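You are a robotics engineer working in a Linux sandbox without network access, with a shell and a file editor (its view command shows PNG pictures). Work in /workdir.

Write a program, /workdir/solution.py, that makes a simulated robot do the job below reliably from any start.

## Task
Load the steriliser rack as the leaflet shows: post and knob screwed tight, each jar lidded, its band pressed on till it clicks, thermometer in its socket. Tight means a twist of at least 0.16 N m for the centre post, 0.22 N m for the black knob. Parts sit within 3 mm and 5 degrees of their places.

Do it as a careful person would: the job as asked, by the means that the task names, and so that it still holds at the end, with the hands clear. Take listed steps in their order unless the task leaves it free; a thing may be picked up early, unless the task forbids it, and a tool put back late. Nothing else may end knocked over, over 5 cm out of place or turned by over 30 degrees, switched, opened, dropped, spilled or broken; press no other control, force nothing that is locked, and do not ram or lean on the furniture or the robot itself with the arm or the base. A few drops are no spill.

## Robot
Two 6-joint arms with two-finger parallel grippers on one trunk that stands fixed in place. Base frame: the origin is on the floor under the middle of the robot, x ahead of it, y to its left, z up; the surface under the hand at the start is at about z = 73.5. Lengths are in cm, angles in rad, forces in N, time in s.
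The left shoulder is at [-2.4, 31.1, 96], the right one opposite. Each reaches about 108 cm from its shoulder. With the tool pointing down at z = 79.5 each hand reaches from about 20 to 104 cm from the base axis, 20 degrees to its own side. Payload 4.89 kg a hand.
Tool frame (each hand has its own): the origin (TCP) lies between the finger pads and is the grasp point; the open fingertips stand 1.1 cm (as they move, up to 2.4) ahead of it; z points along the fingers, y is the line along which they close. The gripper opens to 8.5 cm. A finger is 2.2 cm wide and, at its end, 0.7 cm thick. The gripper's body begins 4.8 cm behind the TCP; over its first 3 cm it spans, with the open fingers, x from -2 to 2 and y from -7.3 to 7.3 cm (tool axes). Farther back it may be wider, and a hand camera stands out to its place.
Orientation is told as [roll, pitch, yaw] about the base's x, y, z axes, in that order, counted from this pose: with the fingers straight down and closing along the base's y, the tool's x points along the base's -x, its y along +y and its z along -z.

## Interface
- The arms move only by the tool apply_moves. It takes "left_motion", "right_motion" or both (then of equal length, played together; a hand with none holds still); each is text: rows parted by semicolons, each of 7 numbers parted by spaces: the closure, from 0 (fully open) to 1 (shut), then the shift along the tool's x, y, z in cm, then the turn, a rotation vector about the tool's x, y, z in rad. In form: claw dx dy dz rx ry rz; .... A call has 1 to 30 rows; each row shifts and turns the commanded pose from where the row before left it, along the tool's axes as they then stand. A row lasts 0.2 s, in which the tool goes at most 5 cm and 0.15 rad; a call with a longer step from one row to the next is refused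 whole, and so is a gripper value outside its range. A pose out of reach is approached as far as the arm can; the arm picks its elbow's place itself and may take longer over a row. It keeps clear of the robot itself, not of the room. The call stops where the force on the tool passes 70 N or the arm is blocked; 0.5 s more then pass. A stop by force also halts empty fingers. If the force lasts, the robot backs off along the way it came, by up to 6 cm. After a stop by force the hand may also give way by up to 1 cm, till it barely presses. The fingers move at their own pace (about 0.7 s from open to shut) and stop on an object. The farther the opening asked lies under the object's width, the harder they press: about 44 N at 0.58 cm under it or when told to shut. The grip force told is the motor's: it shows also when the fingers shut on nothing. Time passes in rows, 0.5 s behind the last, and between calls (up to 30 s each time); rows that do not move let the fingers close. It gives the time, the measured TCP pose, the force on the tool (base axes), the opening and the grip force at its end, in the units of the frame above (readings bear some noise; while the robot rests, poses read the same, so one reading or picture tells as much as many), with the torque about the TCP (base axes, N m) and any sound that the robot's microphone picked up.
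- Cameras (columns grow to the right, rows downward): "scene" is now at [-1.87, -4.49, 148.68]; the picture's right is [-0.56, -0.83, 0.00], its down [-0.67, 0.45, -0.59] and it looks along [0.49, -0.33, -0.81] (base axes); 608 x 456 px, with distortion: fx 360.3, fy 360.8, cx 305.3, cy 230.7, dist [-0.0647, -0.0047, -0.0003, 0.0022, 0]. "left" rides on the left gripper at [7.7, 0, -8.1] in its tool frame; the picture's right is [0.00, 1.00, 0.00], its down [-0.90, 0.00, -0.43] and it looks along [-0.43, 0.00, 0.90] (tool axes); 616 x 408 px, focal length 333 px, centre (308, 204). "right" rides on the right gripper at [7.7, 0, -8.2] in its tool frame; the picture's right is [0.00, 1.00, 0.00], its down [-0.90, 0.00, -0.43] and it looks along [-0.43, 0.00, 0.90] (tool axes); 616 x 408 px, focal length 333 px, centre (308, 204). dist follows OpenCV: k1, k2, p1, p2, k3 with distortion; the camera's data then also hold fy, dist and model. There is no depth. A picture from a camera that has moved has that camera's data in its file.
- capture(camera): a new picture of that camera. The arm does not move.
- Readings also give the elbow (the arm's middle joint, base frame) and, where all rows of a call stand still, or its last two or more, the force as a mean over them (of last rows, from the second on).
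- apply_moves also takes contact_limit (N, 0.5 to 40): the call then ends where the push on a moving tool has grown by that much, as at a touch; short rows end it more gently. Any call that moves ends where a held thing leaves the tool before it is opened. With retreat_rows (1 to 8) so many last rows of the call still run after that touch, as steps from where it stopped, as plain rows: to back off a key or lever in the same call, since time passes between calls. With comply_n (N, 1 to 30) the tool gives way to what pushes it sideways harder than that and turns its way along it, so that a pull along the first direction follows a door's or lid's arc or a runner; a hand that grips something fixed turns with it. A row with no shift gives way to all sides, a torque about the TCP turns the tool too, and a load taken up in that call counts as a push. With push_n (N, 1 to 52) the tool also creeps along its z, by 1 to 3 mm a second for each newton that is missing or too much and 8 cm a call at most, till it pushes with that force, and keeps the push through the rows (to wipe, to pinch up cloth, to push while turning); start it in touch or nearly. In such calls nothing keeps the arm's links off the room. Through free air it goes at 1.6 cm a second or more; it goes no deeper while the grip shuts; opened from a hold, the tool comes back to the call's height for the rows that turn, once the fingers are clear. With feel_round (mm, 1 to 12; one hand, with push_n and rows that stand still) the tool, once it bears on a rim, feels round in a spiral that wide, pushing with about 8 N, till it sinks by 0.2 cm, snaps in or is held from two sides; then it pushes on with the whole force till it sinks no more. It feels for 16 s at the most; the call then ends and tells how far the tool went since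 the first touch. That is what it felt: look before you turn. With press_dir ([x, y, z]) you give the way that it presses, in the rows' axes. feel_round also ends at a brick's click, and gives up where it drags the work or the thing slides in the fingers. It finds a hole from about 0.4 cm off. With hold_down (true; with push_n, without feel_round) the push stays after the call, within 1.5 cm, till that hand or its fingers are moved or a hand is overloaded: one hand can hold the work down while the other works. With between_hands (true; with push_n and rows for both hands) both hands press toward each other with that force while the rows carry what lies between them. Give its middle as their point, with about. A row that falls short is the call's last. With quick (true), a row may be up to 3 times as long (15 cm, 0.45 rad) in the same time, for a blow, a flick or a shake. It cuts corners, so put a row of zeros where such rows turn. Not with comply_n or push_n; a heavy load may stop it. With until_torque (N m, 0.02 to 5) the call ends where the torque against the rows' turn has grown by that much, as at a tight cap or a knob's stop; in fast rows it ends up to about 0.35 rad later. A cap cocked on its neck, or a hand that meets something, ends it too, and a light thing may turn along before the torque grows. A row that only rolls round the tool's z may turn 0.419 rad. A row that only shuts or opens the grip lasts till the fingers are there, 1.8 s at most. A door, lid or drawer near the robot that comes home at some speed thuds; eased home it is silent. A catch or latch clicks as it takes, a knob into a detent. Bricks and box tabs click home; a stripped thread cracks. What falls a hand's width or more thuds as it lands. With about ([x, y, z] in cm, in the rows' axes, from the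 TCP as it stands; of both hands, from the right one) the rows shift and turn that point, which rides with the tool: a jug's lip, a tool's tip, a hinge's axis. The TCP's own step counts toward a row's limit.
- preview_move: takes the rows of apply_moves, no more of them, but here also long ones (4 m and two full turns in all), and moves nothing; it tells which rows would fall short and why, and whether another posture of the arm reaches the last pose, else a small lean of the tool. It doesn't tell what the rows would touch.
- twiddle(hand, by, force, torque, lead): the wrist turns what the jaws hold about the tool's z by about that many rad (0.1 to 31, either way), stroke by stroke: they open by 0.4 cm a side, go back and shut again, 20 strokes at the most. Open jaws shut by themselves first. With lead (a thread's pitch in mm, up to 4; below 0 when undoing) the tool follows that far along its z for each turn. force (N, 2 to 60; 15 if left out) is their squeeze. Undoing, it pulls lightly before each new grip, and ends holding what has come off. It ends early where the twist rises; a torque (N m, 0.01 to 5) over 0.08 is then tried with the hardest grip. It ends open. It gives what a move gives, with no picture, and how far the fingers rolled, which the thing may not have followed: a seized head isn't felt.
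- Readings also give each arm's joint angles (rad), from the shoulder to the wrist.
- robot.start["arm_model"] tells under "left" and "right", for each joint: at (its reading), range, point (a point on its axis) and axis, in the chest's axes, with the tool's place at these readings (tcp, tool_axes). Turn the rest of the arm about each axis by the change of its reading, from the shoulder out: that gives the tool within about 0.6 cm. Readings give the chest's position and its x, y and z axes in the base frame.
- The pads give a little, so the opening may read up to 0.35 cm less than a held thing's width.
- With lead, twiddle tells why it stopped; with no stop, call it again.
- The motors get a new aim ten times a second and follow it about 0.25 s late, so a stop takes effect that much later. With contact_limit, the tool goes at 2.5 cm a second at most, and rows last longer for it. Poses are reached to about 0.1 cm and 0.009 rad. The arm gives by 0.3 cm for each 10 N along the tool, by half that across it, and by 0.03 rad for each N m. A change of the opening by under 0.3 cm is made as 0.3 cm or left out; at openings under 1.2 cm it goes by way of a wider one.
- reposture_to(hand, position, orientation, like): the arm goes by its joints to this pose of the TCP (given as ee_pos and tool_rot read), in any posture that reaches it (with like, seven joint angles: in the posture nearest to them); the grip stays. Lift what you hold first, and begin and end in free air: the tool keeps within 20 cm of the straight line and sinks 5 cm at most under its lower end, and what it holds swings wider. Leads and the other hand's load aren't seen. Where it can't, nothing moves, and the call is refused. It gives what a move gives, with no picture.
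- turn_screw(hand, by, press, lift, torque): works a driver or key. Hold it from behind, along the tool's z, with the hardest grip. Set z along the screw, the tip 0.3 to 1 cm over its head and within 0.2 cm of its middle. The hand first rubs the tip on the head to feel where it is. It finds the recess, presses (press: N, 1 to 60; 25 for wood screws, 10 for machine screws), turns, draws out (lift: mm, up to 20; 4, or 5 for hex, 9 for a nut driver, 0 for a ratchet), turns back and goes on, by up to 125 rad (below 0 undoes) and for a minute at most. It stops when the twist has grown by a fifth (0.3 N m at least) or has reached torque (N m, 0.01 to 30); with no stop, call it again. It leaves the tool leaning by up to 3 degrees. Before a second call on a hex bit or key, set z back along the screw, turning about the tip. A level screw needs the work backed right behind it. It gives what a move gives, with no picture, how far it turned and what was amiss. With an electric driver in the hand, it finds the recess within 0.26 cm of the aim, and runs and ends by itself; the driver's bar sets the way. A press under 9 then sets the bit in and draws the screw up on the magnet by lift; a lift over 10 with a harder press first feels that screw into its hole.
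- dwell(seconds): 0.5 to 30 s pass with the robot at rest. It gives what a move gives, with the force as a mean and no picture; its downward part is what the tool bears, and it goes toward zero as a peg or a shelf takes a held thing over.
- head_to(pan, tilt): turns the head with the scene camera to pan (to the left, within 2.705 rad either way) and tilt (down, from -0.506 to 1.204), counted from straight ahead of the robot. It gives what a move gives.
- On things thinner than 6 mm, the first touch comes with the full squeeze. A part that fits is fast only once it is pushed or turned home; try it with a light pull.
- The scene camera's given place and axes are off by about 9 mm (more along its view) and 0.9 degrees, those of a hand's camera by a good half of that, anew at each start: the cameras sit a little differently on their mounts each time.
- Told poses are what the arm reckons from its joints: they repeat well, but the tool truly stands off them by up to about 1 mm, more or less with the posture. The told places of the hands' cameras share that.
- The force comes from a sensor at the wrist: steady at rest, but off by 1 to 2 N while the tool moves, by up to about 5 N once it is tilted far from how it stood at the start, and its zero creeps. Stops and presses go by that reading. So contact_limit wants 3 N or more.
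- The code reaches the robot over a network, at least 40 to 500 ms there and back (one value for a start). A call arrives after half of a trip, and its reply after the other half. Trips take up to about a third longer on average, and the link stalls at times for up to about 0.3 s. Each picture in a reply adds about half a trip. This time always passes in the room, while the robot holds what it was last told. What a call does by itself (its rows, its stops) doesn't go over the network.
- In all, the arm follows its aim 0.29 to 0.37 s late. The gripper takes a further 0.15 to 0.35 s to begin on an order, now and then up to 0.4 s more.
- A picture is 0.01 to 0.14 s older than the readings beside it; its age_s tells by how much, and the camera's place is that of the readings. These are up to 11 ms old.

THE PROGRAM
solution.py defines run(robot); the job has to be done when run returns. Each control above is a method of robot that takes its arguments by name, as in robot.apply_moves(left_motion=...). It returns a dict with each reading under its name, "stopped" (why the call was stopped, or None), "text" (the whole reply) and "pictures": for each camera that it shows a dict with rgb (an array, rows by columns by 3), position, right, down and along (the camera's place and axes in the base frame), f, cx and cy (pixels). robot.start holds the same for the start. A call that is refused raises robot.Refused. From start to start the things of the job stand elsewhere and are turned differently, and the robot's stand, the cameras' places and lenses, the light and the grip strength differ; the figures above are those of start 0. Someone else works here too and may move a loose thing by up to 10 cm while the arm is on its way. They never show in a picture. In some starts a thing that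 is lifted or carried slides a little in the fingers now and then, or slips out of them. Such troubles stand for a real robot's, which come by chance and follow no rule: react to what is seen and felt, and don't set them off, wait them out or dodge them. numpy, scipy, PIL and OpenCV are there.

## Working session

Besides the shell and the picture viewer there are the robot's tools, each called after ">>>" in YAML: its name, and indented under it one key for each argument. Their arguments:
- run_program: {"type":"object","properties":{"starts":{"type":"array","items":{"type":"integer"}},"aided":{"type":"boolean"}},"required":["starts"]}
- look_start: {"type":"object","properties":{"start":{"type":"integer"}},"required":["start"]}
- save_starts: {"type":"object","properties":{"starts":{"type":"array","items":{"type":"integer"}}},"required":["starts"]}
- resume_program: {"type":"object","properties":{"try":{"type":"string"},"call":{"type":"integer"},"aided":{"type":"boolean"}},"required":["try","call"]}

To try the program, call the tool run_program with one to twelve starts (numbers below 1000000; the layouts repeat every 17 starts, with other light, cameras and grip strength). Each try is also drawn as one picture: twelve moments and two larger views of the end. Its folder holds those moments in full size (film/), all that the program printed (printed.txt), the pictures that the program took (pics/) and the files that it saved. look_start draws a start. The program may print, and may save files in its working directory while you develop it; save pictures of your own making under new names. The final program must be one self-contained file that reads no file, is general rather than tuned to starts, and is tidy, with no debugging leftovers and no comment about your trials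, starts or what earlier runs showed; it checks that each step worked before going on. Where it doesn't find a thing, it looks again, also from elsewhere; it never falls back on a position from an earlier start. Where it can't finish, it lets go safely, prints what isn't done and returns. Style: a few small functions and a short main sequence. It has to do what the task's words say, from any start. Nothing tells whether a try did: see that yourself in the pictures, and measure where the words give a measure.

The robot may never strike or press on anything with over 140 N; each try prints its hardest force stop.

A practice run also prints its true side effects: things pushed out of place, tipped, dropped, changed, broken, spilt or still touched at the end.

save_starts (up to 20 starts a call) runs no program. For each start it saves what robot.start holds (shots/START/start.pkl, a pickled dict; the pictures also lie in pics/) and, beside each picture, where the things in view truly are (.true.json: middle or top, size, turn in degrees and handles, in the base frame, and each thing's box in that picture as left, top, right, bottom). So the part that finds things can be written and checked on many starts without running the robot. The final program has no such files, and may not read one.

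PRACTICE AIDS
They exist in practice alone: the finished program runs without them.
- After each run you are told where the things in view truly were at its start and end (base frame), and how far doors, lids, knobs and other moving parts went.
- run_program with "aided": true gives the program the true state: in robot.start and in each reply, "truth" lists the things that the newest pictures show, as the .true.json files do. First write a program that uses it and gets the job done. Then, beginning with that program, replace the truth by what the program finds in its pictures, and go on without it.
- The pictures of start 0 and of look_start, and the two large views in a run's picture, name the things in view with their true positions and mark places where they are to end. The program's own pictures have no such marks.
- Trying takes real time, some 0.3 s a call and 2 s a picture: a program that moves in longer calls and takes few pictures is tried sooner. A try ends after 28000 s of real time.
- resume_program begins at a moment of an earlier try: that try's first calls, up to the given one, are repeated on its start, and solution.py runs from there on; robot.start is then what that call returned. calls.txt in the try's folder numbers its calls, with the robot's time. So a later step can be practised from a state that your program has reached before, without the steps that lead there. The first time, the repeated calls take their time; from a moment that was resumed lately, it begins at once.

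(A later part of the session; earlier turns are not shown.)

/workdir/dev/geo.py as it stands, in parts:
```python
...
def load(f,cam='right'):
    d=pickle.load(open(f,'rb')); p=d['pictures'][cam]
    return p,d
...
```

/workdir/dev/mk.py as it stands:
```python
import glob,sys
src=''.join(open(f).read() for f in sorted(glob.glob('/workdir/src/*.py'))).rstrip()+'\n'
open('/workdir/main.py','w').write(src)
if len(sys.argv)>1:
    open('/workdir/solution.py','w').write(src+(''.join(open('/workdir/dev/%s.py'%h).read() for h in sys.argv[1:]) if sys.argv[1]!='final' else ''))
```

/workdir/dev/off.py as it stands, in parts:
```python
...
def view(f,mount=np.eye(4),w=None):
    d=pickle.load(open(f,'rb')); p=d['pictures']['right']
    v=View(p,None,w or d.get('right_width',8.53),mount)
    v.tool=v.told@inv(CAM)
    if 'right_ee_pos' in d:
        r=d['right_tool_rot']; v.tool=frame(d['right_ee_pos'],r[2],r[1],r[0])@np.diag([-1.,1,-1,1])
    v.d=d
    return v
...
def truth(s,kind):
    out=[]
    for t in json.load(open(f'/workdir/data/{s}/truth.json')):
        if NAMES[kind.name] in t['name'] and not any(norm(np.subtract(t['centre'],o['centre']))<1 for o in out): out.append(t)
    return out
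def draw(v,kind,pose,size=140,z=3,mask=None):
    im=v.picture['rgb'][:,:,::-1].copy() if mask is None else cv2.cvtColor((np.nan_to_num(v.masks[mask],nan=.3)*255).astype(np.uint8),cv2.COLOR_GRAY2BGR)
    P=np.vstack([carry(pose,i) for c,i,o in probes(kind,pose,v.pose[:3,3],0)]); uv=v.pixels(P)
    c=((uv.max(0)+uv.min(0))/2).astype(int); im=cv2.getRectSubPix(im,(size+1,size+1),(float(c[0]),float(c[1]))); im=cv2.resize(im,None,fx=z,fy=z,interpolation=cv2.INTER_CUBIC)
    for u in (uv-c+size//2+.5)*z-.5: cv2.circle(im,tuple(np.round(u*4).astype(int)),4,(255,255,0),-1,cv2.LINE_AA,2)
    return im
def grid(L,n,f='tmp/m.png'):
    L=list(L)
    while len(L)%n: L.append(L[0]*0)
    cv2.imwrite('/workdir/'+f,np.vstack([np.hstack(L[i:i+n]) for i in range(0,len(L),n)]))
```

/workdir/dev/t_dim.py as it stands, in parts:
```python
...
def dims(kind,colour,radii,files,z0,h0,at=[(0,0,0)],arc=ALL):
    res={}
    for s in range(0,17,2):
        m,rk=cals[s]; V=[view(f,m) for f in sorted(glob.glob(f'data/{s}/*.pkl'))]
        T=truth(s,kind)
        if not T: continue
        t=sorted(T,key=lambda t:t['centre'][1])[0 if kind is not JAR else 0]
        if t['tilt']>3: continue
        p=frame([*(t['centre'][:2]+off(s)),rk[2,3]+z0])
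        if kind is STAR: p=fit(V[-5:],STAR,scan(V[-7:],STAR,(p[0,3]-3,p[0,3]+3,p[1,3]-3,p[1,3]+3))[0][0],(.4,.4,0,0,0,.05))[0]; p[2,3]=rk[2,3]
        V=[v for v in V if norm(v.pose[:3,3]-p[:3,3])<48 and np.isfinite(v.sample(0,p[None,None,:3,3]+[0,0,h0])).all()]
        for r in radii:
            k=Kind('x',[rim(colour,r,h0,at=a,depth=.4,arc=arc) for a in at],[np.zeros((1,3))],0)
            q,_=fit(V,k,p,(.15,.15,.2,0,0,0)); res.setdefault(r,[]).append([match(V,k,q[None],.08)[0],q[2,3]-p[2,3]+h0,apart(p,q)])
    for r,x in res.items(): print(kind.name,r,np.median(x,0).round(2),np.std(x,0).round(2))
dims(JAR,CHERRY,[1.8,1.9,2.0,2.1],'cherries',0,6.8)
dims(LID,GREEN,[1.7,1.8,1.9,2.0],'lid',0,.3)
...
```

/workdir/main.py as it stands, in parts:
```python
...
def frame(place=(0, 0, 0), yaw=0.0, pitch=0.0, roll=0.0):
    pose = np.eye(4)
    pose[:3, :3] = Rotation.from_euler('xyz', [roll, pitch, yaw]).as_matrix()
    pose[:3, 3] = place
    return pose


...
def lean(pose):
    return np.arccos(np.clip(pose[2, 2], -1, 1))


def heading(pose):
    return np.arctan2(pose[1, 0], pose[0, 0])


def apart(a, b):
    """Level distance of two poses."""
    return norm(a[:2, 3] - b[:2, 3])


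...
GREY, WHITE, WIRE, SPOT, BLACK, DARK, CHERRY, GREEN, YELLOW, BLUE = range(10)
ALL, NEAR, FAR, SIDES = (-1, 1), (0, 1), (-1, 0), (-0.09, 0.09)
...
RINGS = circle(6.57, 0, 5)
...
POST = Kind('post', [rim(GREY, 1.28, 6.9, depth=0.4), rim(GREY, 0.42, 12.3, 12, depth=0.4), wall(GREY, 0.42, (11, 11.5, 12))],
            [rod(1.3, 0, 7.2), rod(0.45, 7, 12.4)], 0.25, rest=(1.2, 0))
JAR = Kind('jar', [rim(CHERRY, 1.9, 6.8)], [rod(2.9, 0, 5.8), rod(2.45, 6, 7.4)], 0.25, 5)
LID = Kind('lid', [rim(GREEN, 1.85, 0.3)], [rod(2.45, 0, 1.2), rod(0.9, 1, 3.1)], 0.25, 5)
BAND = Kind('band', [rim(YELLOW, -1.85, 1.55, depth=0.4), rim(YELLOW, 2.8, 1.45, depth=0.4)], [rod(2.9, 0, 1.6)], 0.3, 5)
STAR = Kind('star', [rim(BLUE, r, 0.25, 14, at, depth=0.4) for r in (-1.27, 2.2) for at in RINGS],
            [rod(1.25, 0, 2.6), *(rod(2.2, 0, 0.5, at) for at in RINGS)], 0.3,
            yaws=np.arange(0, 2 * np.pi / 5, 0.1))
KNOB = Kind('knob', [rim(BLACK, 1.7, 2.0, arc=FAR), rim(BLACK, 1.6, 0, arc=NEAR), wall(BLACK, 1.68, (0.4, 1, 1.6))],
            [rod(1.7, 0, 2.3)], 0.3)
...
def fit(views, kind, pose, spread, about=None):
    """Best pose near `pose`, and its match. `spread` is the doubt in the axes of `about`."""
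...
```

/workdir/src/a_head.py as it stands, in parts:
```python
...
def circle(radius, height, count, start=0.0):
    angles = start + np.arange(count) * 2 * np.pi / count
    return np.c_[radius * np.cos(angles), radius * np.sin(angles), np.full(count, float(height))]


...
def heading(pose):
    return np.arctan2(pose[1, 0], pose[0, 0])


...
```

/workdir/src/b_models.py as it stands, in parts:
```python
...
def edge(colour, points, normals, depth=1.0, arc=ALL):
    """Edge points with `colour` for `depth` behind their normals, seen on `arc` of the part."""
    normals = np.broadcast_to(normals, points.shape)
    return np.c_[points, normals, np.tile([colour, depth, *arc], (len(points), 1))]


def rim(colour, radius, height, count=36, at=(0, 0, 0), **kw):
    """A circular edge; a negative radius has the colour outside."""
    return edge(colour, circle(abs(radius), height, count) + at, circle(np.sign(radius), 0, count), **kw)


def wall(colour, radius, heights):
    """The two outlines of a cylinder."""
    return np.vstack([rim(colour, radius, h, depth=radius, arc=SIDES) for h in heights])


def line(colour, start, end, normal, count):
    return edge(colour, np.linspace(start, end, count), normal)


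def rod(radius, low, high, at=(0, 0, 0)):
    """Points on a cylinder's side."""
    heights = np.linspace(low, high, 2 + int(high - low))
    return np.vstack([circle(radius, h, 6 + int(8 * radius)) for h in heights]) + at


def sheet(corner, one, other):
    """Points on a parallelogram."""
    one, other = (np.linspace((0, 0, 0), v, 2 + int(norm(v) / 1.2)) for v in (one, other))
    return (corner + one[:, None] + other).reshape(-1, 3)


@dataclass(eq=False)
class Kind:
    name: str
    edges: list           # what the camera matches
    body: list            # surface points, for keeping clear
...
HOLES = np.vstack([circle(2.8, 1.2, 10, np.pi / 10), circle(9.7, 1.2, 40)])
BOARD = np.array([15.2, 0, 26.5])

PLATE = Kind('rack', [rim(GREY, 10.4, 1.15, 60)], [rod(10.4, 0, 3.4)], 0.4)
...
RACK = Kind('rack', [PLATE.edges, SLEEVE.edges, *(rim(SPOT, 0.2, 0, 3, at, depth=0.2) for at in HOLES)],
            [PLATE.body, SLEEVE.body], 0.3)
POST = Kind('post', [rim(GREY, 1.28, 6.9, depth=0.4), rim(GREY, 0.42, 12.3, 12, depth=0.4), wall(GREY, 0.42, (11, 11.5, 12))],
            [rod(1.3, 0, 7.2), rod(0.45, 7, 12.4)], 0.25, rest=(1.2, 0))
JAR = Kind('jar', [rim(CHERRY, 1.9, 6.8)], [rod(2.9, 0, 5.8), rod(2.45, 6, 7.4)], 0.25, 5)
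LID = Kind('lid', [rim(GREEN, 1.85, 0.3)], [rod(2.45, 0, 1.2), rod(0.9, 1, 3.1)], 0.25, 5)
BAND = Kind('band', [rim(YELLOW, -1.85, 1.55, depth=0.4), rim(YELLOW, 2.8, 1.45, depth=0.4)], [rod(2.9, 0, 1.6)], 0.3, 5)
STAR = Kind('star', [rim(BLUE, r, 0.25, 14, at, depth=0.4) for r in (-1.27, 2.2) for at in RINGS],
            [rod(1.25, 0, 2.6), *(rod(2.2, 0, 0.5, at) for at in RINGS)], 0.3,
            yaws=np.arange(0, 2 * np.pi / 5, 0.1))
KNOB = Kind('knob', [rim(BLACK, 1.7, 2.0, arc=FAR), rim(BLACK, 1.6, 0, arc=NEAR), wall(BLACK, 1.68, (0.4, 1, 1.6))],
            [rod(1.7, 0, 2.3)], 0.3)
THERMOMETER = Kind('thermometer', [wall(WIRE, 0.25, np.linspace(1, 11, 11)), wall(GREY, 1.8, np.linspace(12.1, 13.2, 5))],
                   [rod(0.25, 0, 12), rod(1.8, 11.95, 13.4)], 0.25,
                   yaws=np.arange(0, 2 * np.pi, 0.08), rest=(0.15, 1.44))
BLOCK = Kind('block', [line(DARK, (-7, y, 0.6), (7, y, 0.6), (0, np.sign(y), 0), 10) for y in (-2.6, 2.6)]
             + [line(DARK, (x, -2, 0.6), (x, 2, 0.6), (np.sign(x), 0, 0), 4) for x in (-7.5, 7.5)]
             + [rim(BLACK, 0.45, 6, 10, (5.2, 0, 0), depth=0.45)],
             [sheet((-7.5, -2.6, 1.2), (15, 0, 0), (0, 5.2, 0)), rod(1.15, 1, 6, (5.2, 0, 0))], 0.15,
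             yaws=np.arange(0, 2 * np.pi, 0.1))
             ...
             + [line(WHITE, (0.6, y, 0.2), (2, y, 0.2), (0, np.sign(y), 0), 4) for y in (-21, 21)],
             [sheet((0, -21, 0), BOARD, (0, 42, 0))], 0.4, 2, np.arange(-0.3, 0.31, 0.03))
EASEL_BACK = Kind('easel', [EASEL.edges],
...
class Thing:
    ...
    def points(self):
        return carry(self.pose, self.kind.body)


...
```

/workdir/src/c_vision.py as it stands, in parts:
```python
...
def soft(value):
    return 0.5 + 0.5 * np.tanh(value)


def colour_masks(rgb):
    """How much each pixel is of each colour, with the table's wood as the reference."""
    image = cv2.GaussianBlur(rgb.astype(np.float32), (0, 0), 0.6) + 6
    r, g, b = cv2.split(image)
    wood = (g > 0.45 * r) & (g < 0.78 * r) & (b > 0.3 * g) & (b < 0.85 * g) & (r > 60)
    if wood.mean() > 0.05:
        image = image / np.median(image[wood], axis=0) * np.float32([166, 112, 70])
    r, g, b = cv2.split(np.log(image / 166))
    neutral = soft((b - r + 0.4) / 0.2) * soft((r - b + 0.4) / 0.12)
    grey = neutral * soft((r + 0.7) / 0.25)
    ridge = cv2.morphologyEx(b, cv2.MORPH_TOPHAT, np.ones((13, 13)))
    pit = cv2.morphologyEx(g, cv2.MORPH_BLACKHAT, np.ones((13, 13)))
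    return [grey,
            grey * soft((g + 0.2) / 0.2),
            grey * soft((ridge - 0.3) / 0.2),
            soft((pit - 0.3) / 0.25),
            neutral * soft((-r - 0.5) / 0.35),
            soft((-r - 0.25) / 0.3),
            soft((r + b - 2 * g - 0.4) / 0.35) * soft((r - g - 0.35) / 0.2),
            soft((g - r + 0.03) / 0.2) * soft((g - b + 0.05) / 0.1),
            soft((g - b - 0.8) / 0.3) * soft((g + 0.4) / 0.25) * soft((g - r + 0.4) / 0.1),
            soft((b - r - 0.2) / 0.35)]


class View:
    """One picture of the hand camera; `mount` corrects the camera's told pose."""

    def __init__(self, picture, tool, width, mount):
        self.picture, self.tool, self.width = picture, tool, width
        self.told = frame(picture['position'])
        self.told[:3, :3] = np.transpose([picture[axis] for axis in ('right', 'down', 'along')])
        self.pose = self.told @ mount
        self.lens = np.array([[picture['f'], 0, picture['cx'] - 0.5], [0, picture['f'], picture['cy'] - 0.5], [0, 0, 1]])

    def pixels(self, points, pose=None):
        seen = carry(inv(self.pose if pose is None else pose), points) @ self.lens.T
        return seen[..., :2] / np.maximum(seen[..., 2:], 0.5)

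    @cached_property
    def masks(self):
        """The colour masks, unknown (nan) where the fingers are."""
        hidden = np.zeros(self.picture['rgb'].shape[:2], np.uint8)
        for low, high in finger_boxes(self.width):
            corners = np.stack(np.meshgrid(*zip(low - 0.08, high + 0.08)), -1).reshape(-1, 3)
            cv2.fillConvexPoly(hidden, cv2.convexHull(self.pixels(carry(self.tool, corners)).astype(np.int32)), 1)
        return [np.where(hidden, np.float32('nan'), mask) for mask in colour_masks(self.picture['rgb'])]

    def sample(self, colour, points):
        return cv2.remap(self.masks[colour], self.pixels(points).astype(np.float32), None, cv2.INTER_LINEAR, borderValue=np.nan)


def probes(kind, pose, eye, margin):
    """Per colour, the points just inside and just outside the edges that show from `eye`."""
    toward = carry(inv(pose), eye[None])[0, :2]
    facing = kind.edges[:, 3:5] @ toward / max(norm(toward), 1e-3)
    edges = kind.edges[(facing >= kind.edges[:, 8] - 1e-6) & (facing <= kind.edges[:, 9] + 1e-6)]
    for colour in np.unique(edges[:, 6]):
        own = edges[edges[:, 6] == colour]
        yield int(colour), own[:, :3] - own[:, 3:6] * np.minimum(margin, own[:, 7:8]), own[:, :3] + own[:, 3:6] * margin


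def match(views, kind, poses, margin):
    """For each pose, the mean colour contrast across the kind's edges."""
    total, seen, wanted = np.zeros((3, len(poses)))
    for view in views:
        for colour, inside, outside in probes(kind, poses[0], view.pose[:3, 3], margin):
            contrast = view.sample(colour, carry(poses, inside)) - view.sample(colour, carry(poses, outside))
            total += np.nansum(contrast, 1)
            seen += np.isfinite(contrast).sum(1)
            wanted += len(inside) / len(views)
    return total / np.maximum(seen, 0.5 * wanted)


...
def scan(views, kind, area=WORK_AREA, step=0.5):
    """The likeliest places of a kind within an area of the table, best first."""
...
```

View /workdir/tmp/m.png

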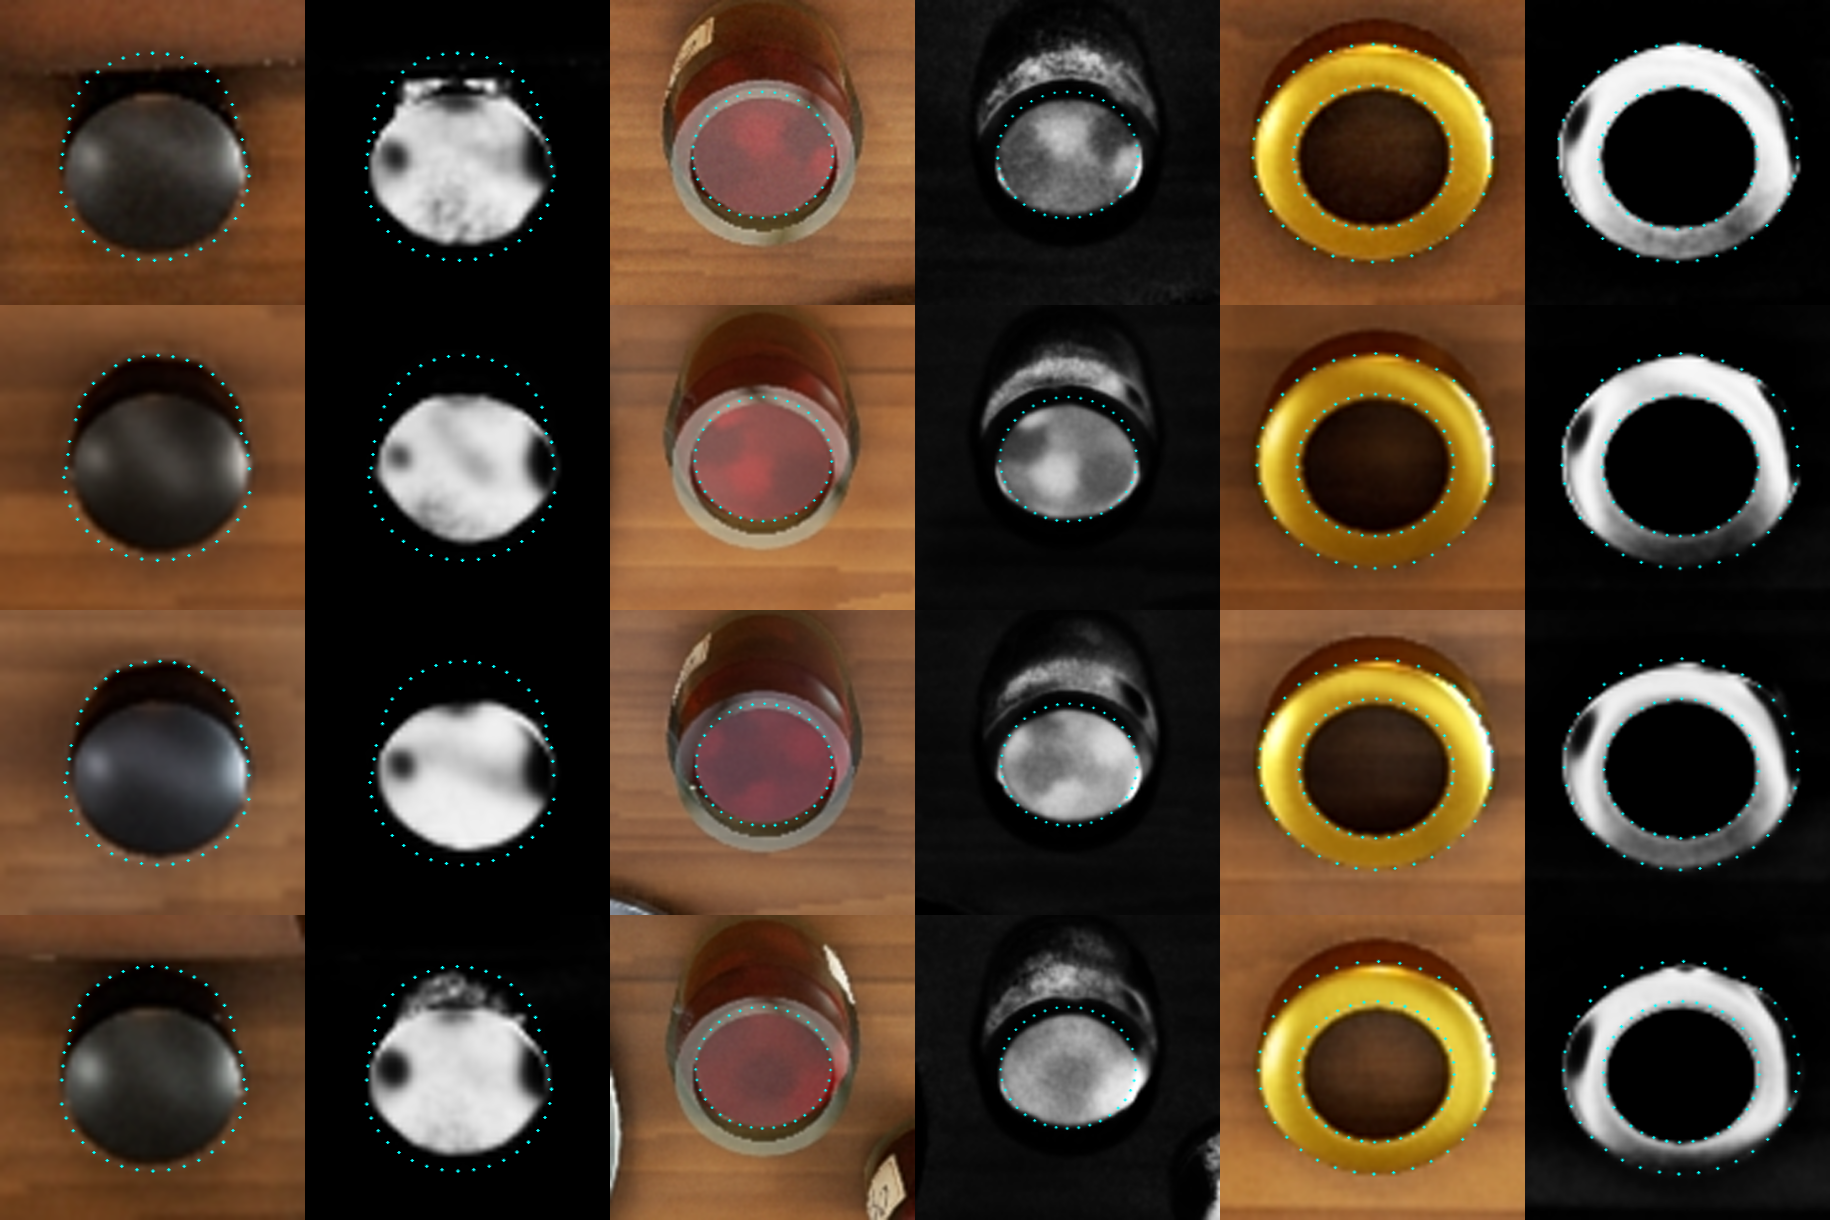

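```bash
cd /workdir && python - <<'E'
s=open('src/c_vision.py').read()
a=s.index("def colour_masks"); b=s.index("class View")
s=s[:a]+'''def colour_masks(rgb):
    """How much each pixel is of each colour, with the table's wood as the reference."""
    image = cv2.GaussianBlur(rgb.astype(np.float32), (0, 0), 0.6) + 6
    r, g, b = cv2.split(image)
    wood = (g > 0.45 * r) & (g < 0.78 * r) & (b > 0.3 * g) & (b < 0.85 * g) & (r > 60)
    if wood.mean() > 0.05:
        r, g, b = cv2.split(image / np.median(image[wood], axis=0) * np.float32([166, 112, 70]))
    grey = soft((b - 0.67 * r) / 20) * soft((1.5 * r - b) / 25) * soft((r - 80) / 22)
    ridge = cv2.morphologyEx(np.log(b), cv2.MORPH_TOPHAT, np.ones((13, 13)))
    pit = cv2.morphologyEx(np.log(g), cv2.MORPH_BLACKHAT, np.ones((13, 13)))
    return {GREY: grey,
            WHITE: grey * soft((g - 135) / 28),
            WIRE: grey * soft((ridge - 0.3) / 0.2),
            SPOT: soft((pit - 0.3) / 0.25),
            BLACK: soft((30 - abs(r - b)) / 18) * soft((120 - r) / 50),
            DARK: soft((125 - r) / 35),
            CHERRY: soft((r + b - 2 * g - 38) / 20) * soft((r - b) / 15),
            GREEN: soft((g - r + 5) / 30) * soft((g - b + 5) / 15),
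            YELLOW: soft((g - b - 70) / 28) * soft((g - 0.62 * r) / 18),
            BLUE: soft((b - r - 5) / 45) * soft((b - g - 5) / 20)}


'''+s[b:]
s=s.replace("return [np.where(hidden, np.float32('nan'), mask) for mask in colour_masks(self.picture['rgb'])]","return {colour: np.where(hidden, np.float32('nan'), mask) for colour, mask in colour_masks(self.picture['rgb']).items()}")
open('src/c_vision.py','w').write(s)
s=open('dev/t_dim.py').read()
a=s.index("dims(JAR")
s=s[:a]+'''dims(JAR,CHERRY,[1.8,1.9,2.0,2.1],'cherries',0,6.8,arc=FAR)
dims(JAR,CHERRY,[1.9,2.0,2.1],'cherries',0,7.4,arc=NEAR)
dims(LID,GREEN,[1.8,1.85,1.9],'lid',0,.8)
dims(BAND,YELLOW,[-1.7,-1.75,-1.8,-1.85,2.7,2.75,2.8,2.85],'band',0,1.5)
dims(STAR,BLUE,[-1.15,-1.2,-1.25,2.15,2.2,2.25],'star',0,.25,RINGS)
dims(POST,GREY,[1.2,1.25,1.3],'post',1.2,6.9)
dims(KNOB,BLACK,[1.55,1.6,1.65,1.7],'knob',0,1.8,arc=FAR)
dims(KNOB,BLACK,[1.45,1.5,1.55,1.6],'knob',0,0,arc=NEAR)
'''
s=s.replace("(.15,.15,.2,0,0,0)","(.15,.15,.2,0,0,0) if arc==ALL else (.01,.01,.2,0,0,0)")
open('dev/t_dim.py','w').write(s)
E
python dev/mk.py; python dev/t_dim.py
```

```text
jar 1.8 [0.35 6.71 0.05] [0.1  0.14 0.02]
jar 1.9 [0.4  6.6  0.05] [0.1  0.12 0.03]
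jar 2.0 [0.41 6.47 0.05] [0.08 0.12 0.01]
jar 2.1 [0.4  6.31 0.05] [0.07 0.09 0.02]
jar 1.9 [0.43 7.32 0.05] [0.05 0.1  0.01]
jar 2.0 [0.42 7.49 0.04] [0.03 0.1  0.01]
jar 2.1 [0.32 7.65 0.04] [0.03 0.12 0.01]
lid 1.8 [0.4  0.8  0.04] [0.05 0.08 0.03]
lid 1.85 [0.48 0.79 0.03] [0.05 0.04 0.02]
lid 1.9 [0.46 0.78 0.04] [0.05 0.05 0.02]
band -1.7 [0.49 1.65 0.06] [0.09 0.08 0.02]
band -1.75 [0.63 1.6  0.04] [0.09 0.04 0.02]
band -1.8 [0.55 1.58 0.04] [0.08 0.05 0.02]
band -1.85 [0.39 1.54 0.07] [0.07 0.06 0.04]
band 2.7 [0.46 1.39 0.09] [0.04 0.07 0.03]
band 2.75 [0.5  1.41 0.09] [0.06 0.04 0.04]
band 2.8 [0.44 1.4  0.09] [0.06 0.06 0.05]
band 2.85 [0.33 1.38 0.11] [0.05 0.1  0.07]
star -1.15 [0.53 0.29 0.1 ] [0.05 0.1  0.04]
star -1.2 [0.66 0.26 0.09] [0.04 0.07 0.04]
star -1.25 [0.61 0.25 0.05] [0.04 0.04 0.03]
star 2.15 [0.48 0.42 0.12] [0.06 0.11 0.03]
star 2.2 [0.63 0.34 0.08] [0.05 0.07 0.03]
star 2.25 [0.63 0.29 0.05] [0.05 0.04 0.03]
post 1.2 [0.29 6.8  0.06] [0.04 0.06 0.04]
post 1.25 [0.37 6.88 0.05] [0.04 0.05 0.02]
post 1.3 [0.36 6.92 0.04] [0.04 0.04 0.02]
knob 1.55 [0.42 1.79 0.04] [0.12 0.61 0.08]
knob 1.6 [0.4  1.73 0.04] [0.13 0.6  0.1 ]
knob 1.65 [0.36 1.64 0.03] [0.11 0.49 0.06]
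knob 1.7 [0.32 1.56 0.04] [0.07 0.45 0.01]
knob 1.45 [ 0.39 -0.08  0.03] [0.1  0.37 0.01]
knob 1.5 [ 0.42 -0.01  0.03] [0.11 0.32 0.01]
knob 1.55 [0.42 0.06 0.04] [0.12 0.3  0.01]
knob 1.6 [0.39 0.14 0.04] [0.13 0.27 0.01]
```

```bash
cd /workdir && python - <<'E'
s=open('src/b_models.py').read()
s=s.replace("rim(GREY, 1.28, 6.9, depth=0.4)","rim(GREY, 1.27, 6.9, depth=0.4)")
s=s.replace("[rim(CHERRY, 1.9, 6.8)]","[rim(CHERRY, 1.85, 6.66, arc=FAR), rim(CHERRY, 1.95, 7.4, arc=NEAR)]")
s=s.replace("rim(GREEN, 1.85, 0.3)","rim(GREEN, 1.87, 0.79)")
s=s.replace("rim(YELLOW, -1.85, 1.55, depth=0.4), rim(YELLOW, 2.8, 1.45, depth=0.4)","rim(YELLOW, -1.76, 1.6, 48, depth=0.4), rim(YELLOW, 2.75, 1.41, 16, depth=0.4)")
s=s.replace("rim(BLUE, r, 0.25, 14, at, depth=0.4) for r in (-1.27, 2.2)","rim(BLUE, r, 0.28, 14, at, depth=0.4) for r in (-1.23, 2.22)")
s=s.replace("rim(BLACK, 1.7, 2.0, arc=FAR), rim(BLACK, 1.6, 0, arc=NEAR), wall(BLACK, 1.68, (0.4, 1, 1.6))","rim(BLACK, 1.58, 1.76, arc=FAR), rim(BLACK, 1.52, 0, arc=NEAR), wall(BLACK, 1.58, (0.4, 1, 1.6))")
s=s.replace("rim(BLACK, 0.45, 6, 10, (5.2, 0, 0), depth=0.45)","rim(SPOT, 0.45, 6, 12, (5.2, 0, 0), depth=0.45)")
open('src/b_models.py','w').write(s)
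E
python dev/mk.py; cat > dev/t_fit.py <<'E'
import sys,os,glob; sys.path.insert(0,'dev')
from off import *
cals=pickle.load(open('tmp/cals.pkl','rb'))
def off(s): return cals[s][1][:2,3]-truth(s,RACK)[0]['centre'][:2]
rng=np.random.default_rng(1)
for kind,name in [(JAR,'cherries'),(LID,'lid'),(BAND,'band'),(KNOB,'knob'),(POST,'post')]:
    E=[];Z=[]
    for s in range(17):
        m,rk=cals[s]
        for f in sorted(glob.glob(f'data/{s}/{name}?.pkl')):
            v=view(f,m); T=truth(s,kind)
            t=min(T,key=lambda t:norm(v.pixels(np.array([t['centre']]))[0]-[308,204]))
            if t['tilt']>3: continue
            p=frame([*(t['centre'][:2]+off(s)),rk[2,3]+round(t['foot_top_z'][0]-73.5,1)])
            q,sc=fit([v],kind,frame([*rng.normal(size=2)*.4,0])@p,(.6,.6,0,0,0,0))
            E.append([*((q[:3,3]-p[:3,3])@v.tool[:3,:2]),sc])
            if apart(p,q)>.17: print(f,np.round(E[-1],2))
            Z.append(fit([v],kind,frame([7,-3,0])@p,(.6,.6,0,0,0,0))[1])
    E=np.array(E); print(kind.name,len(E),'mean',E.mean(0).round(3),'std',E.std(0).round(3),'min score %.2f'%E[:,2].min(),'off-target',np.sort(Z)[-4:].round(2))
E
python dev/t_fit.py; python - <<'E'
import sys,os,glob; sys.path.insert(0,'/workdir/dev')
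from off import *
cals=pickle.load(open('tmp/cals.pkl','rb'))
def off(s): return cals[s][1][:2,3]-truth(s,RACK)[0]['centre'][:2]
L=[]
for s in range(17):
    m,rk=cals[s]
    S=[view(f,m) for f in sorted(glob.glob(f'data/{s}/survey?.pkl'))]
    t=truth(s,POST)[0]; p=frame([*(t['centre'][:2]+off(s)),rk[2,3]])
    c=np.array([p@frame(yaw=y)@frame((5.2,0,0)) for y in np.arange(0,6.28,.04)]); sc=match(S,BLOCK,c,.35); b=c[sc.argmax()]
    b2,s2=fit(S,BLOCK,b,(.3,.3,0,0,0,.04))
    o='%d block %.2f yaw %.0f/%.0f (%.0f) second %.2f'%(s,sc.max(),np.degrees(heading(b)),np.degrees(heading(b2)),t['yaw'],np.roll(sc,-sc.argmax())[8:-8].max())
    t=truth(s,THERMOMETER)[0]; x,y=t['centre'][:2]
    C=[fit(S,THERMOMETER,p,(.6,.6,1.0,.06,.1,0),p@frame((0,0,6.7))) for p,_ in scan(S,THERMOMETER,(x-12,x+12,y-12,y+12))]; C.sort(key=lambda c:-c[1])
    V=[view(f,m) for f in sorted(glob.glob(f'data/{s}/thermometer?.pkl'))]
    q,sc=fit(V,THERMOMETER,C[0][0],(.4,.4,.6,.04,.06,0),C[0][0]@frame((0,0,6.7)))
    e=lambda q:((q@[0,0,6.7,1])[:3]-t['centre']-[*off(s),rk[2,3]-73.5]).round(2).tolist()
    print(o,'| th',[round(float(c[1]),2) for c in C],e(C[0][0]),'fine',e(q),'%.2f'%sc,'tilt %.1f/%d'%(np.degrees(lean(q)),t['tilt']))
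    L.append(draw(V[1],THERMOMETER,q,170,1.8))
grid(L,6)
E
```

```text
data/3/cherries0.pkl [-0.13  0.14  0.58]
data/3/cherries1.pkl [-0.22  0.12  0.52]
data/4/cherries0.pkl [-0.18 -0.09  0.43]
data/5/cherries0.pkl [-0.12  0.15  0.53]
data/5/cherries1.pkl [-0.15  0.1   0.59]
data/7/cherries1.pkl [-0.15  0.17  0.58]
data/8/cherries0.pkl [-0.1   0.14  0.58]
data/11/cherries0.pkl [-0.18  0.14  0.59]
data/11/cherries1.pkl [-0.19  0.03  0.57]
data/12/cherries0.pkl [-0.22 -0.    0.65]
data/12/cherries1.pkl [-0.13  0.15  0.63]
data/16/cherries1.pkl [-0.2  -0.05  0.59]
jar 34 mean [-0.106  0.048  0.579] std [0.063 0.075 0.062] min score 0.43 off-target [0.12 0.13 0.14 0.18]
lid 34 mean [ 0.027 -0.01   0.831] std [0.046 0.042 0.036] min score 0.75 off-target [0.05 0.06 0.12 0.77]
data/1/band0.pkl [ 0.19 -0.08  0.86]
data/9/band1.pkl [0.19 0.06 0.75]
band 34 mean [ 0.065 -0.02   0.848] std [0.064 0.043 0.044] min score 0.75 off-target [0.06 0.11 0.11 0.11]
data/2/knob0.pkl [-0.11 -0.26  0.36]
data/11/knob2.pkl [ 0.15 -0.08  0.51]
data/16/knob2.pkl [ 0.09 -0.15  0.62]
knob 24 mean [ 0.027 -0.051  0.649] std [0.062 0.07  0.096] min score 0.36 off-target [0.02 0.09 0.1  0.11]
data/0/post0.pkl [0.05 0.18 0.63]
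data/0/post1.pkl [0.15 0.19 0.46]
data/1/post0.pkl [0.09 0.16 0.53]
data/1/post1.pkl [0.2  0.04 0.35]
data/2/post1.pkl [0.14 0.1  0.44]
data/2/post2.pkl [-0.03 -0.18  0.6 ]
data/3/post2.pkl [-0.13 -0.2   0.56]
data/4/post1.pkl [0.19 0.09 0.64]
data/5/post0.pkl [0.11 0.25 0.62]
data/5/post1.pkl [0.05 0.26 0.48]
data/5/post2.pkl [-0.22 -0.02  0.57]
data/6/post0.pkl [0.25 0.01 0.43]
data/6/post1.pkl [-0.06  0.16  0.36]
data/7/post0.pkl [0.14 0.22 0.64]
data/7/post1.pkl [-0.04  0.19  0.64]
data/9/post1.pkl [0.04 0.17 0.32]
data/10/post0.pkl [0.02 0.2  0.48]
data/10/post1.pkl [0.09 0.16 0.33]
data/11/post2.pkl [-0.11 -0.15  0.64]
data/13/post0.pkl [0.23 0.12 0.33]
data/13/post1.pkl [-0.12  0.22  0.27]
data/14/post0.pkl [0.19 0.15 0.55]
data/14/post1.pkl [0.02 0.22 0.38]
data/14/post2.pkl [-0.17 -0.08  0.49]
data/15/post0.pkl [0.1  0.16 0.48]
data/15/post1.pkl [-0.14  0.15  0.42]
data/16/post1.pkl [0.12 0.15 0.31]
post 51 mean [0.013 0.068 0.525] std [0.107 0.121 0.114] min score 0.27 off-target [0.19 0.2  0.24 0.33]
0 block 0.20 yaw -90/-89 (-90) second 0.14 | th [0.72, 0.64, 0.29, 0.24] [-0.04, 0.0, 0.07] fine [0.33, 0.22, 0.01] 0.77 tilt 85.0/83
1 block 0.11 yaw -94/-90 (-87) second 0.09 | th [0.81, 0.6, 0.27, 0.26] [0.22, 0.06, 0.15] fine [0.41, 0.04, 0.12] 0.83 tilt 82.1/83
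2 block 0.20 yaw -90/-84 (-90) second 0.15 | th [0.68, 0.66, 0.29, 0.25] [0.16, 0.14, 0.03] fine [-0.13, -0.13, 0.18] 0.72 tilt 84.5/83
3 block 0.14 yaw 119/114 (-88) second 0.14 | th [0.75, 0.67, 0.44, 0.33] [-0.11, 0.19, 0.05] fine [-0.08, 0.19, -0.03] 0.78 tilt 85.4/83
4 block 0.21 yaw -83/-90 (-83) second 0.18 | th [0.75, 0.68, 0.34, 0.3] [-0.12, 0.27, 0.11] fine [-0.01, 0.17, -0.06] 0.77 tilt 84.0/83
5 block 0.23 yaw -90/-95 (-90) second 0.12 | th [0.68, 0.52, 0.25, 0.23] [0.07, 0.19, 0.1] fine [0.64, 0.06, 0.05] 0.79 tilt 88.4/88
6 block 0.24 yaw -90/-94 (-89) second 0.12 | th [0.71, 0.61, 0.25, 0.17] [0.09, -0.28, 0.11] fine [0.07, -0.14, 0.1] 0.69 tilt 89.2/83
7 block 0.32 yaw -103/-107 (-103) second 0.14 | th [0.72, 0.53, 0.37, 0.34] [0.02, 0.2, -0.21] fine [0.12, -0.25, -0.15] 0.70 tilt 87.6/83
8 block 0.13 yaw -119/-124 (-118) second 0.12 | th [0.77, 0.61, 0.24, 0.23] [0.12, 0.17, -0.02] fine [0.11, 0.4, 0.31] 0.81 tilt 86.8/83
9 block 0.18 yaw -99/-95 (-99) second 0.14 | th [0.55, 0.52, 0.27, 0.25] [-0.04, 0.55, 0.15] fine [0.16, 0.35, -0.27] 0.64 tilt 82.9/83
10 block 0.23 yaw -85/-84 (-84) second 0.16 | th [0.73, 0.49, 0.38, 0.34] [-0.15, 0.03, 0.46] fine [0.37, 0.39, 0.24] 0.55 tilt 84.6/87
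11 block 0.21 yaw -90/-95 (-90) second 0.15 | th [0.77, 0.67, 0.3, 0.24] [-0.14, 0.17, 0.1] fine [-0.05, 0.14, -0.06] 0.81 tilt 85.4/83
12 block 0.25 yaw -76/-78 (-75) second 0.22 | th [0.69, 0.53, 0.2, 0.19] [-0.11, -0.04, 0.06] fine [-0.06, -0.05, 0.02] 0.76 tilt 77.5/78
13 block 0.23 yaw -101/-97 (-101) second 0.16 | th [0.7, 0.61, 0.26, 0.25] [0.07, 0.03, 0.15] fine [0.29, 0.19, 0.1] 0.77 tilt 83.8/83
14 block 0.21 yaw -87/-91 (-87) second 0.12 | th [0.63, 0.54, 0.25, 0.24] [-0.14, 0.07, 0.05] fine [-0.08, 0.07, 0.13] 0.76 tilt 83.9/83
15 block 0.23 yaw -92/-97 (-92) second 0.10 | th [0.55, 0.55, 0.16, 0.13] [0.68, 0.41, 0.08] fine [0.48, 0.45, 0.27] 0.62 tilt 88.5/87
16 block 0.25 yaw -83/-87 (-82) second 0.14 | th [0.68, 0.63, 0.52, 0.18] [-0.03, -2.19, -0.04] fine [-0.03, -2.56, 0.08] 0.53 tilt 103.8/91
```

View /workdir/tmp/m.png

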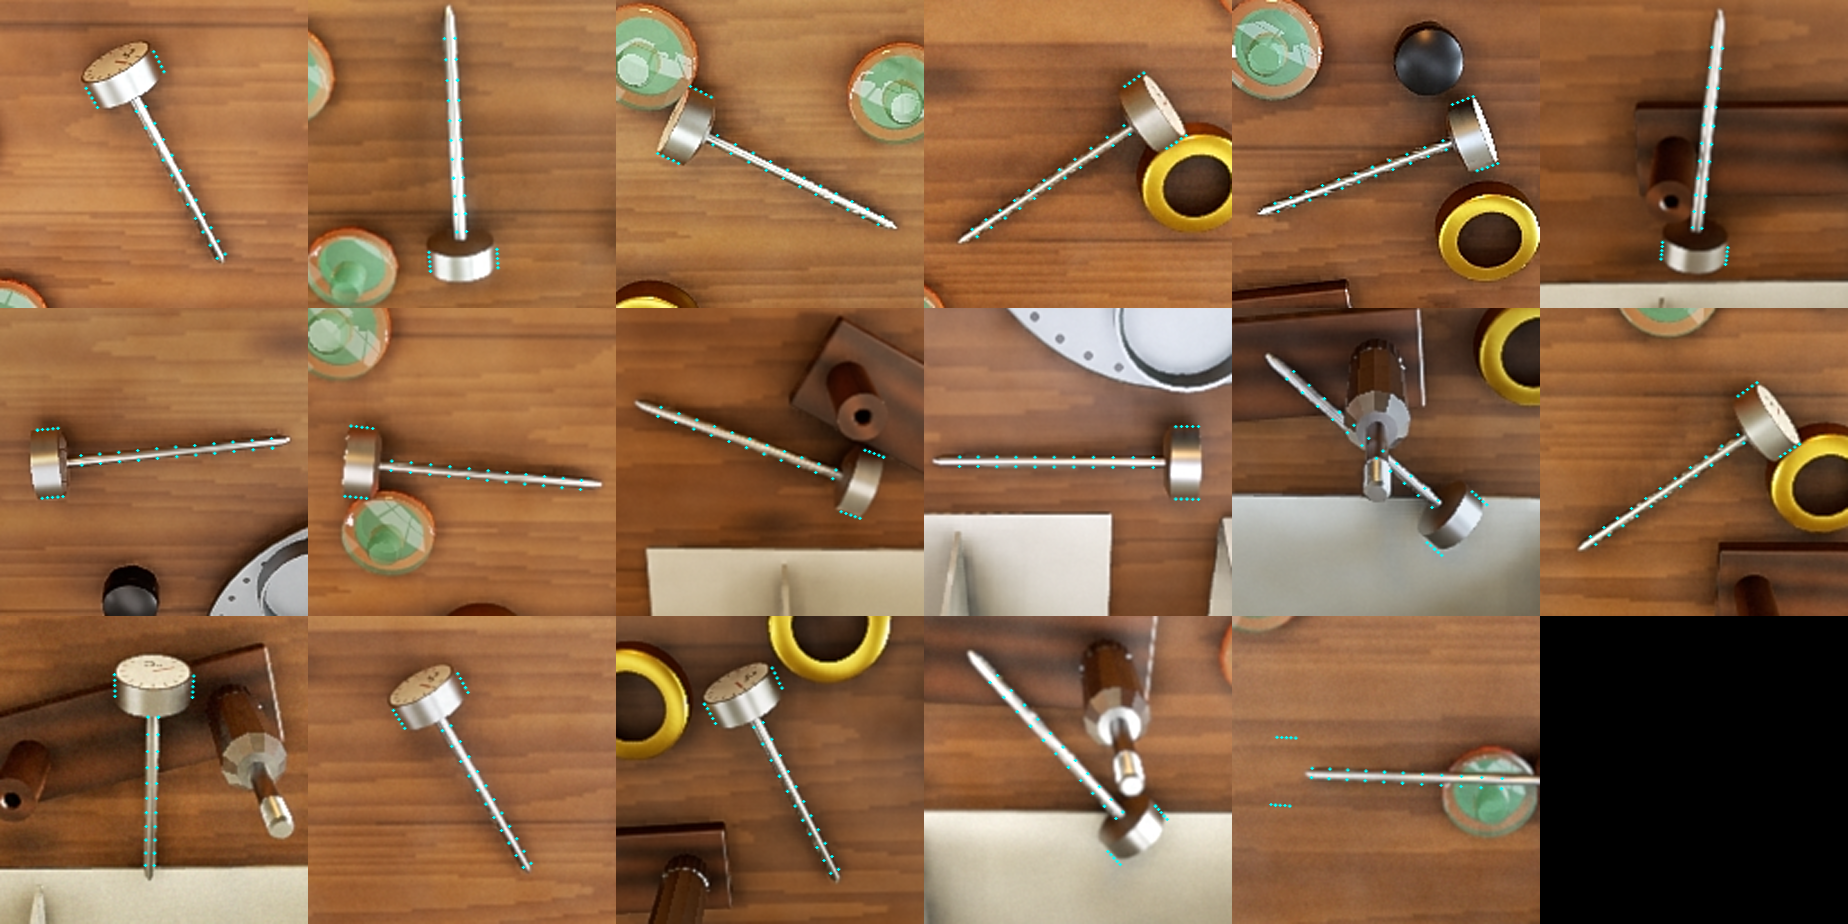

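```bash
cd /workdir && python - <<'E'
s=open('src/b_models.py').read()
s=s.replace('''def line(''','''def lip(colour, radius, height, way):
    """The end of a cylinder, where it is turned to the camera."""
    return edge(colour, circle(radius, height, 24), circle(0.05, way, 24), 0.5, (0.75, 1))


def line(''')
a=s.index("THERMOMETER = Kind"); b=s.index("BLOCK = Kind")
s=s[:a]+'''THERMOMETER = Kind('thermometer', [wall(WIRE, 0.25, np.linspace(1, 11, 11)), lip(WIRE, 0.03, 0.1, -1),
                                   wall(GREY, 1.75, (12.3, 13)), lip(GREY, 1.8, 11.95, -1), lip(GREY, 1.8, 13.4, 1)],
                   [rod(0.25, 0, 12), rod(1.8, 11.95, 13.4)], 0.35,
                   yaws=np.arange(0, 2 * np.pi, 0.08), rest=(0.15, 1.44))
'''+s[b:]
a=s.index("             [sheet((0, -21, 0), BOARD"); b=s.index("\n\n@dataclass(eq=False)\nclass Thing")
s=s[:a]+'''             [sheet((0, -21, 0), (4, 0, 7), (0, 42, 0)), sheet((4, -21, 7), (0, 0, 19.5), (0, 42, 0)),
              *(sheet((0.8, y, 0), (3.2, 0, 15), (0, 0.2, 0)) for y in (-12.7, 12.5))],
             0.5, 2, np.arange(-0.3, 0.31, 0.03))
'''+s[b:]
s=s.replace("BOARD = np.array([15.2, 0, 26.5])\n","")
open('src/b_models.py','w').write(s)
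s=open('src/c_vision.py').read()
s=s.replace("facing = kind.edges[:, 3:5] @ toward / max(norm(toward), 1e-3)","facing = kind.edges[:, 3:5] @ toward / norm(kind.edges[:, 3:5], axis=1) / max(norm(toward), 1e-3)")
s=s.replace("""            wanted += len(inside)
            for view in views:""","""            inside, outside = (points[::1 + len(points) // 30] for points in (inside, outside))
            wanted += len(inside)
            for view in views:""")
open('src/c_vision.py','w').write(s)
s=open('src/a_head.py').read()
s=s.replace("return np.arctan2(pose[1, 0], pose[0, 0])","return np.arctan2(-pose[0, 1], pose[1, 1])")
open('src/a_head.py','w').write(s)
E
python dev/mk.py; python - <<'E'
import sys,os,glob; sys.path.insert(0,'/workdir/dev')
from off import *
cals=pickle.load(open('tmp/cals.pkl','rb'))
def off(s): return cals[s][1][:2,3]-truth(s,RACK)[0]['centre'][:2]
KN={0:(65.9,-73.6),2:(68,-78.6),1:(70.7,-58.9),3:(67.3,-72.7),5:(72.8,-65.5),7:(65,-58.2),8:(38.2,-53.7),10:(65.6,-69.6),11:(67,-69.2),12:(65.8,-55.4),14:(35.8,-77.7),16:(62.4,-68.4),4:(46,-62),6:(54,-60),9:(62,-82),13:(69,-64),15:(38,-88)}
for s in range(17):
    m,rk=cals[s]
    S=[view(f,m) for f in sorted(glob.glob(f'data/{s}/survey?.pkl'))]
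    t=truth(s,POST)[0]; p=frame([*(t['centre'][:2]+off(s)),rk[2,3]+1.2])
    V=[view(f,m) for f in sorted(glob.glob(f'data/{s}/post?.pkl'))]
    o='%d post'%s
    for W in (S,V,S+V[1:2]):
        q,sc=fit(W,POST,p,(.4,.4,0,0,0,0)); o+=' %s %.2f'%((q-p)[:2,3].round(2).tolist(),sc)
    x,y=KN[s]; k=scan(S,KNOB,(x-5,x+5,y-5,y+5))[0][0]; q,sc=fit(S,KNOB,k,(.5,.5,.6,.25,.25,0),k@frame((0,0,1.1))); c=q@[0,0,1.1,1]
    o+=' | knob z %.2f lean %.0f sc %.2f'%(c[2]-rk[2,3],np.degrees(lean(q)),sc)
    t=truth(s,THERMOMETER)[0]; x,y=t['centre'][:2]
    C=[fit(S,THERMOMETER,p,(.6,.6,1.0,.06,.1,0),p@frame((0,0,6.7))) for p,_ in scan(S,THERMOMETER,(x-15,x+15,y-15,y+15))]; C.sort(key=lambda c:-c[1]); q=C[0][0]
    e=lambda q:(((q@[0,0,6.7,1])[:3]-t['centre']-[*off(s),rk[2,3]-73.5])@q[:3,:3]).round(2).tolist()
    print(o,'| th',[round(float(c[1]),2) for c in C][:3],e(q),'tilt %.1f/%d'%(np.degrees(lean(q)),t['tilt']))
E
grep -n "push_n" runs/012_start0/solution.py | cut -c1-400; grep -h -o "heard[^']*'" runs/*/printed.txt | sort | uniq -c; grep -h "held thing" runs/*/printed.txt | cut -c1-330 | head -4
```

```text
0 post [0.13, 0.17] 0.51 [-0.0, 0.12] 0.62 [0.07, 0.13] 0.50 | knob z 1.76 lean 27 sc 0.51 | th [0.8, 0.49, 0.32] [-0.1, -0.02, -0.04] tilt 82.1/83
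1 post [0.29, 0.24] 0.45 [-0.03, 0.01] 0.57 [0.04, 0.09] 0.43 | knob z 0.87 lean 9 sc 0.60 | th [0.74, 0.46, 0.31] [-0.14, 0.05, 0.03] tilt 81.5/83
2 post [0.14, -0.03] 0.46 [-0.0, 0.02] 0.60 [0.09, -0.01] 0.47 | knob z 2.09 lean 9 sc 0.35 | th [0.7, 0.57, 0.2] [-0.15, 0.06, -0.13] tilt 82.0/83
3 post [0.14, 0.07] 0.55 [0.04, 0.0] 0.63 [0.12, 0.04] 0.54 | knob z 1.11 lean 10 sc 0.44 | th [0.77, 0.51, 0.41] [-0.08, -0.06, -0.03] tilt 83.8/83
4 post [0.04, 0.13] 0.61 [0.02, 0.07] 0.70 [0.0, 0.1] 0.63 | knob z 0.86 lean 5 sc 0.54 | th [0.73, 0.56, 0.21] [-0.08, -0.02, -0.01] tilt 83.6/83
5 post [0.12, 0.15] 0.50 [0.02, 0.18] 0.61 [0.08, 0.15] 0.50 | knob z 0.96 lean 5 sc 0.56 | th [0.7, 0.42, 0.22] [-0.13, 0.21, -0.13] tilt 86.9/88
6 post [0.11, 0.06] 0.43 [0.04, 0.07] 0.49 [0.11, 0.08] 0.42 | knob z 0.95 lean 1 sc 0.60 | th [0.76, 0.45, 0.19] [-0.04, 0.07, -0.05] tilt 83.4/83
7 post [0.09, 0.17] 0.62 [0.02, 0.14] 0.67 [0.06, 0.14] 0.63 | knob z 0.98 lean 1 sc 0.61 | th [0.75, 0.49, 0.27] [-0.11, 0.07, -0.19] tilt 82.6/83
8 post [0.07, -0.01] 0.55 [0.02, 0.06] 0.47 [0.06, 0.02] 0.50 | knob z 1.08 lean 14 sc 0.55 | th [0.75, 0.44, 0.23] [-0.06, -0.05, -0.02] tilt 82.9/83
9 post [0.17, 0.02] 0.43 [0.02, 0.03] 0.52 [0.11, 0.03] 0.41 | knob z 1.01 lean 4 sc 0.65 | th [0.57, 0.55, 0.18] [-0.06, -0.01, 0.04] tilt 83.0/83
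10 post [-0.04, 0.12] 0.52 [0.05, 0.04] 0.53 [-0.05, 0.11] 0.45 | knob z 1.03 lean 6 sc 0.72 | th [0.77, 0.45, 0.26] [-0.45, 0.17, -0.1] tilt 84.2/87
11 post [0.14, 0.09] 0.54 [0.06, 0.05] 0.64 [0.13, 0.07] 0.54 | knob z 0.97 lean 10 sc 0.46 | th [0.75, 0.51, 0.16] [-0.11, -0.02, -0.03] tilt 83.6/83
12 post [0.15, 0.11] 0.47 [0.05, 0.08] 0.68 [0.09, 0.1] 0.49 | knob z 1.08 lean 5 sc 0.59 | th [0.64, 0.44, 0.25] [-0.14, 0.04, 0.49] tilt 73.2/78
13 post [0.15, 0.16] 0.45 [0.04, 0.15] 0.37 [0.16, 0.16] 0.40 | knob z 0.94 lean 4 sc 0.61 | th [0.75, 0.48, 0.23] [-0.16, 0.02, -0.1] tilt 82.7/83
14 post [0.02, 0.13] 0.56 [-0.01, 0.08] 0.60 [0.01, 0.09] 0.55 | knob z 1.05 lean 9 sc 0.68 | th [0.68, 0.43, 0.26] [-0.13, -0.1, 0.01] tilt 84.6/83
15 post [0.1, 0.07] 0.49 [0.07, 0.03] 0.54 [0.09, 0.06] 0.48 | knob z 0.89 lean 21 sc 0.57 | th [0.53, 0.43, 0.18] [0.0, -0.15, -0.02] tilt 85.2/87
16 post [0.06, -0.02] 0.44 [-0.04, -0.03] 0.53 [0.03, -0.01] 0.43 | knob z 0.98 lean 1 sc 0.62 | th [0.56, 0.53, 0.29] [0.07, 0.02, 4.18] tilt 89.4/91
92:            a.still(8,'push%d'%f,push_n=f)
      6 heard: snap'
still [52.73, 9.6, 82.38] [0.007, 0.007, 0.304] F [0.9, 1.1, 0.0] T [-0.06, 0.13, -0.01] w 4.67 39.5 t 283.4 ['stopped in row 1 (right hand): the held thing left the tool; the commanded pose is now the measured one']
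 [61.18, -42.46, 91.14] [0.004, 0.0, 0.014] F [-0.8, 0.3, -0.8] T [-0.03, -0.11, 0.0] w 3.8 0.1 t 539.2 ['stopped in row 2 (right hand): the held thing left the tool; the commanded pose is now the measured one']
 [56.48, -36.09, 91.2] [0.002, 0.0, -1.869] F [-0.2, 0.3, -1.0] T [-0.02, -0.02, -0.02] w 3.77 0.0 t 594.1 ['stopped in row 2 (right hand): the held thing left the tool; the commanded pose is now the measured one']
 [48.91, -38.64, 91.32] [0.0, -0.003, -0.616] F [-1.3, -0.8, -1.0] T [0.15, -0.18, -0.01] w 3.8 0.1 t 637.3 ['stopped in row 2 (right hand): the held thing left the tool; the commanded pose is now the measured one']
```

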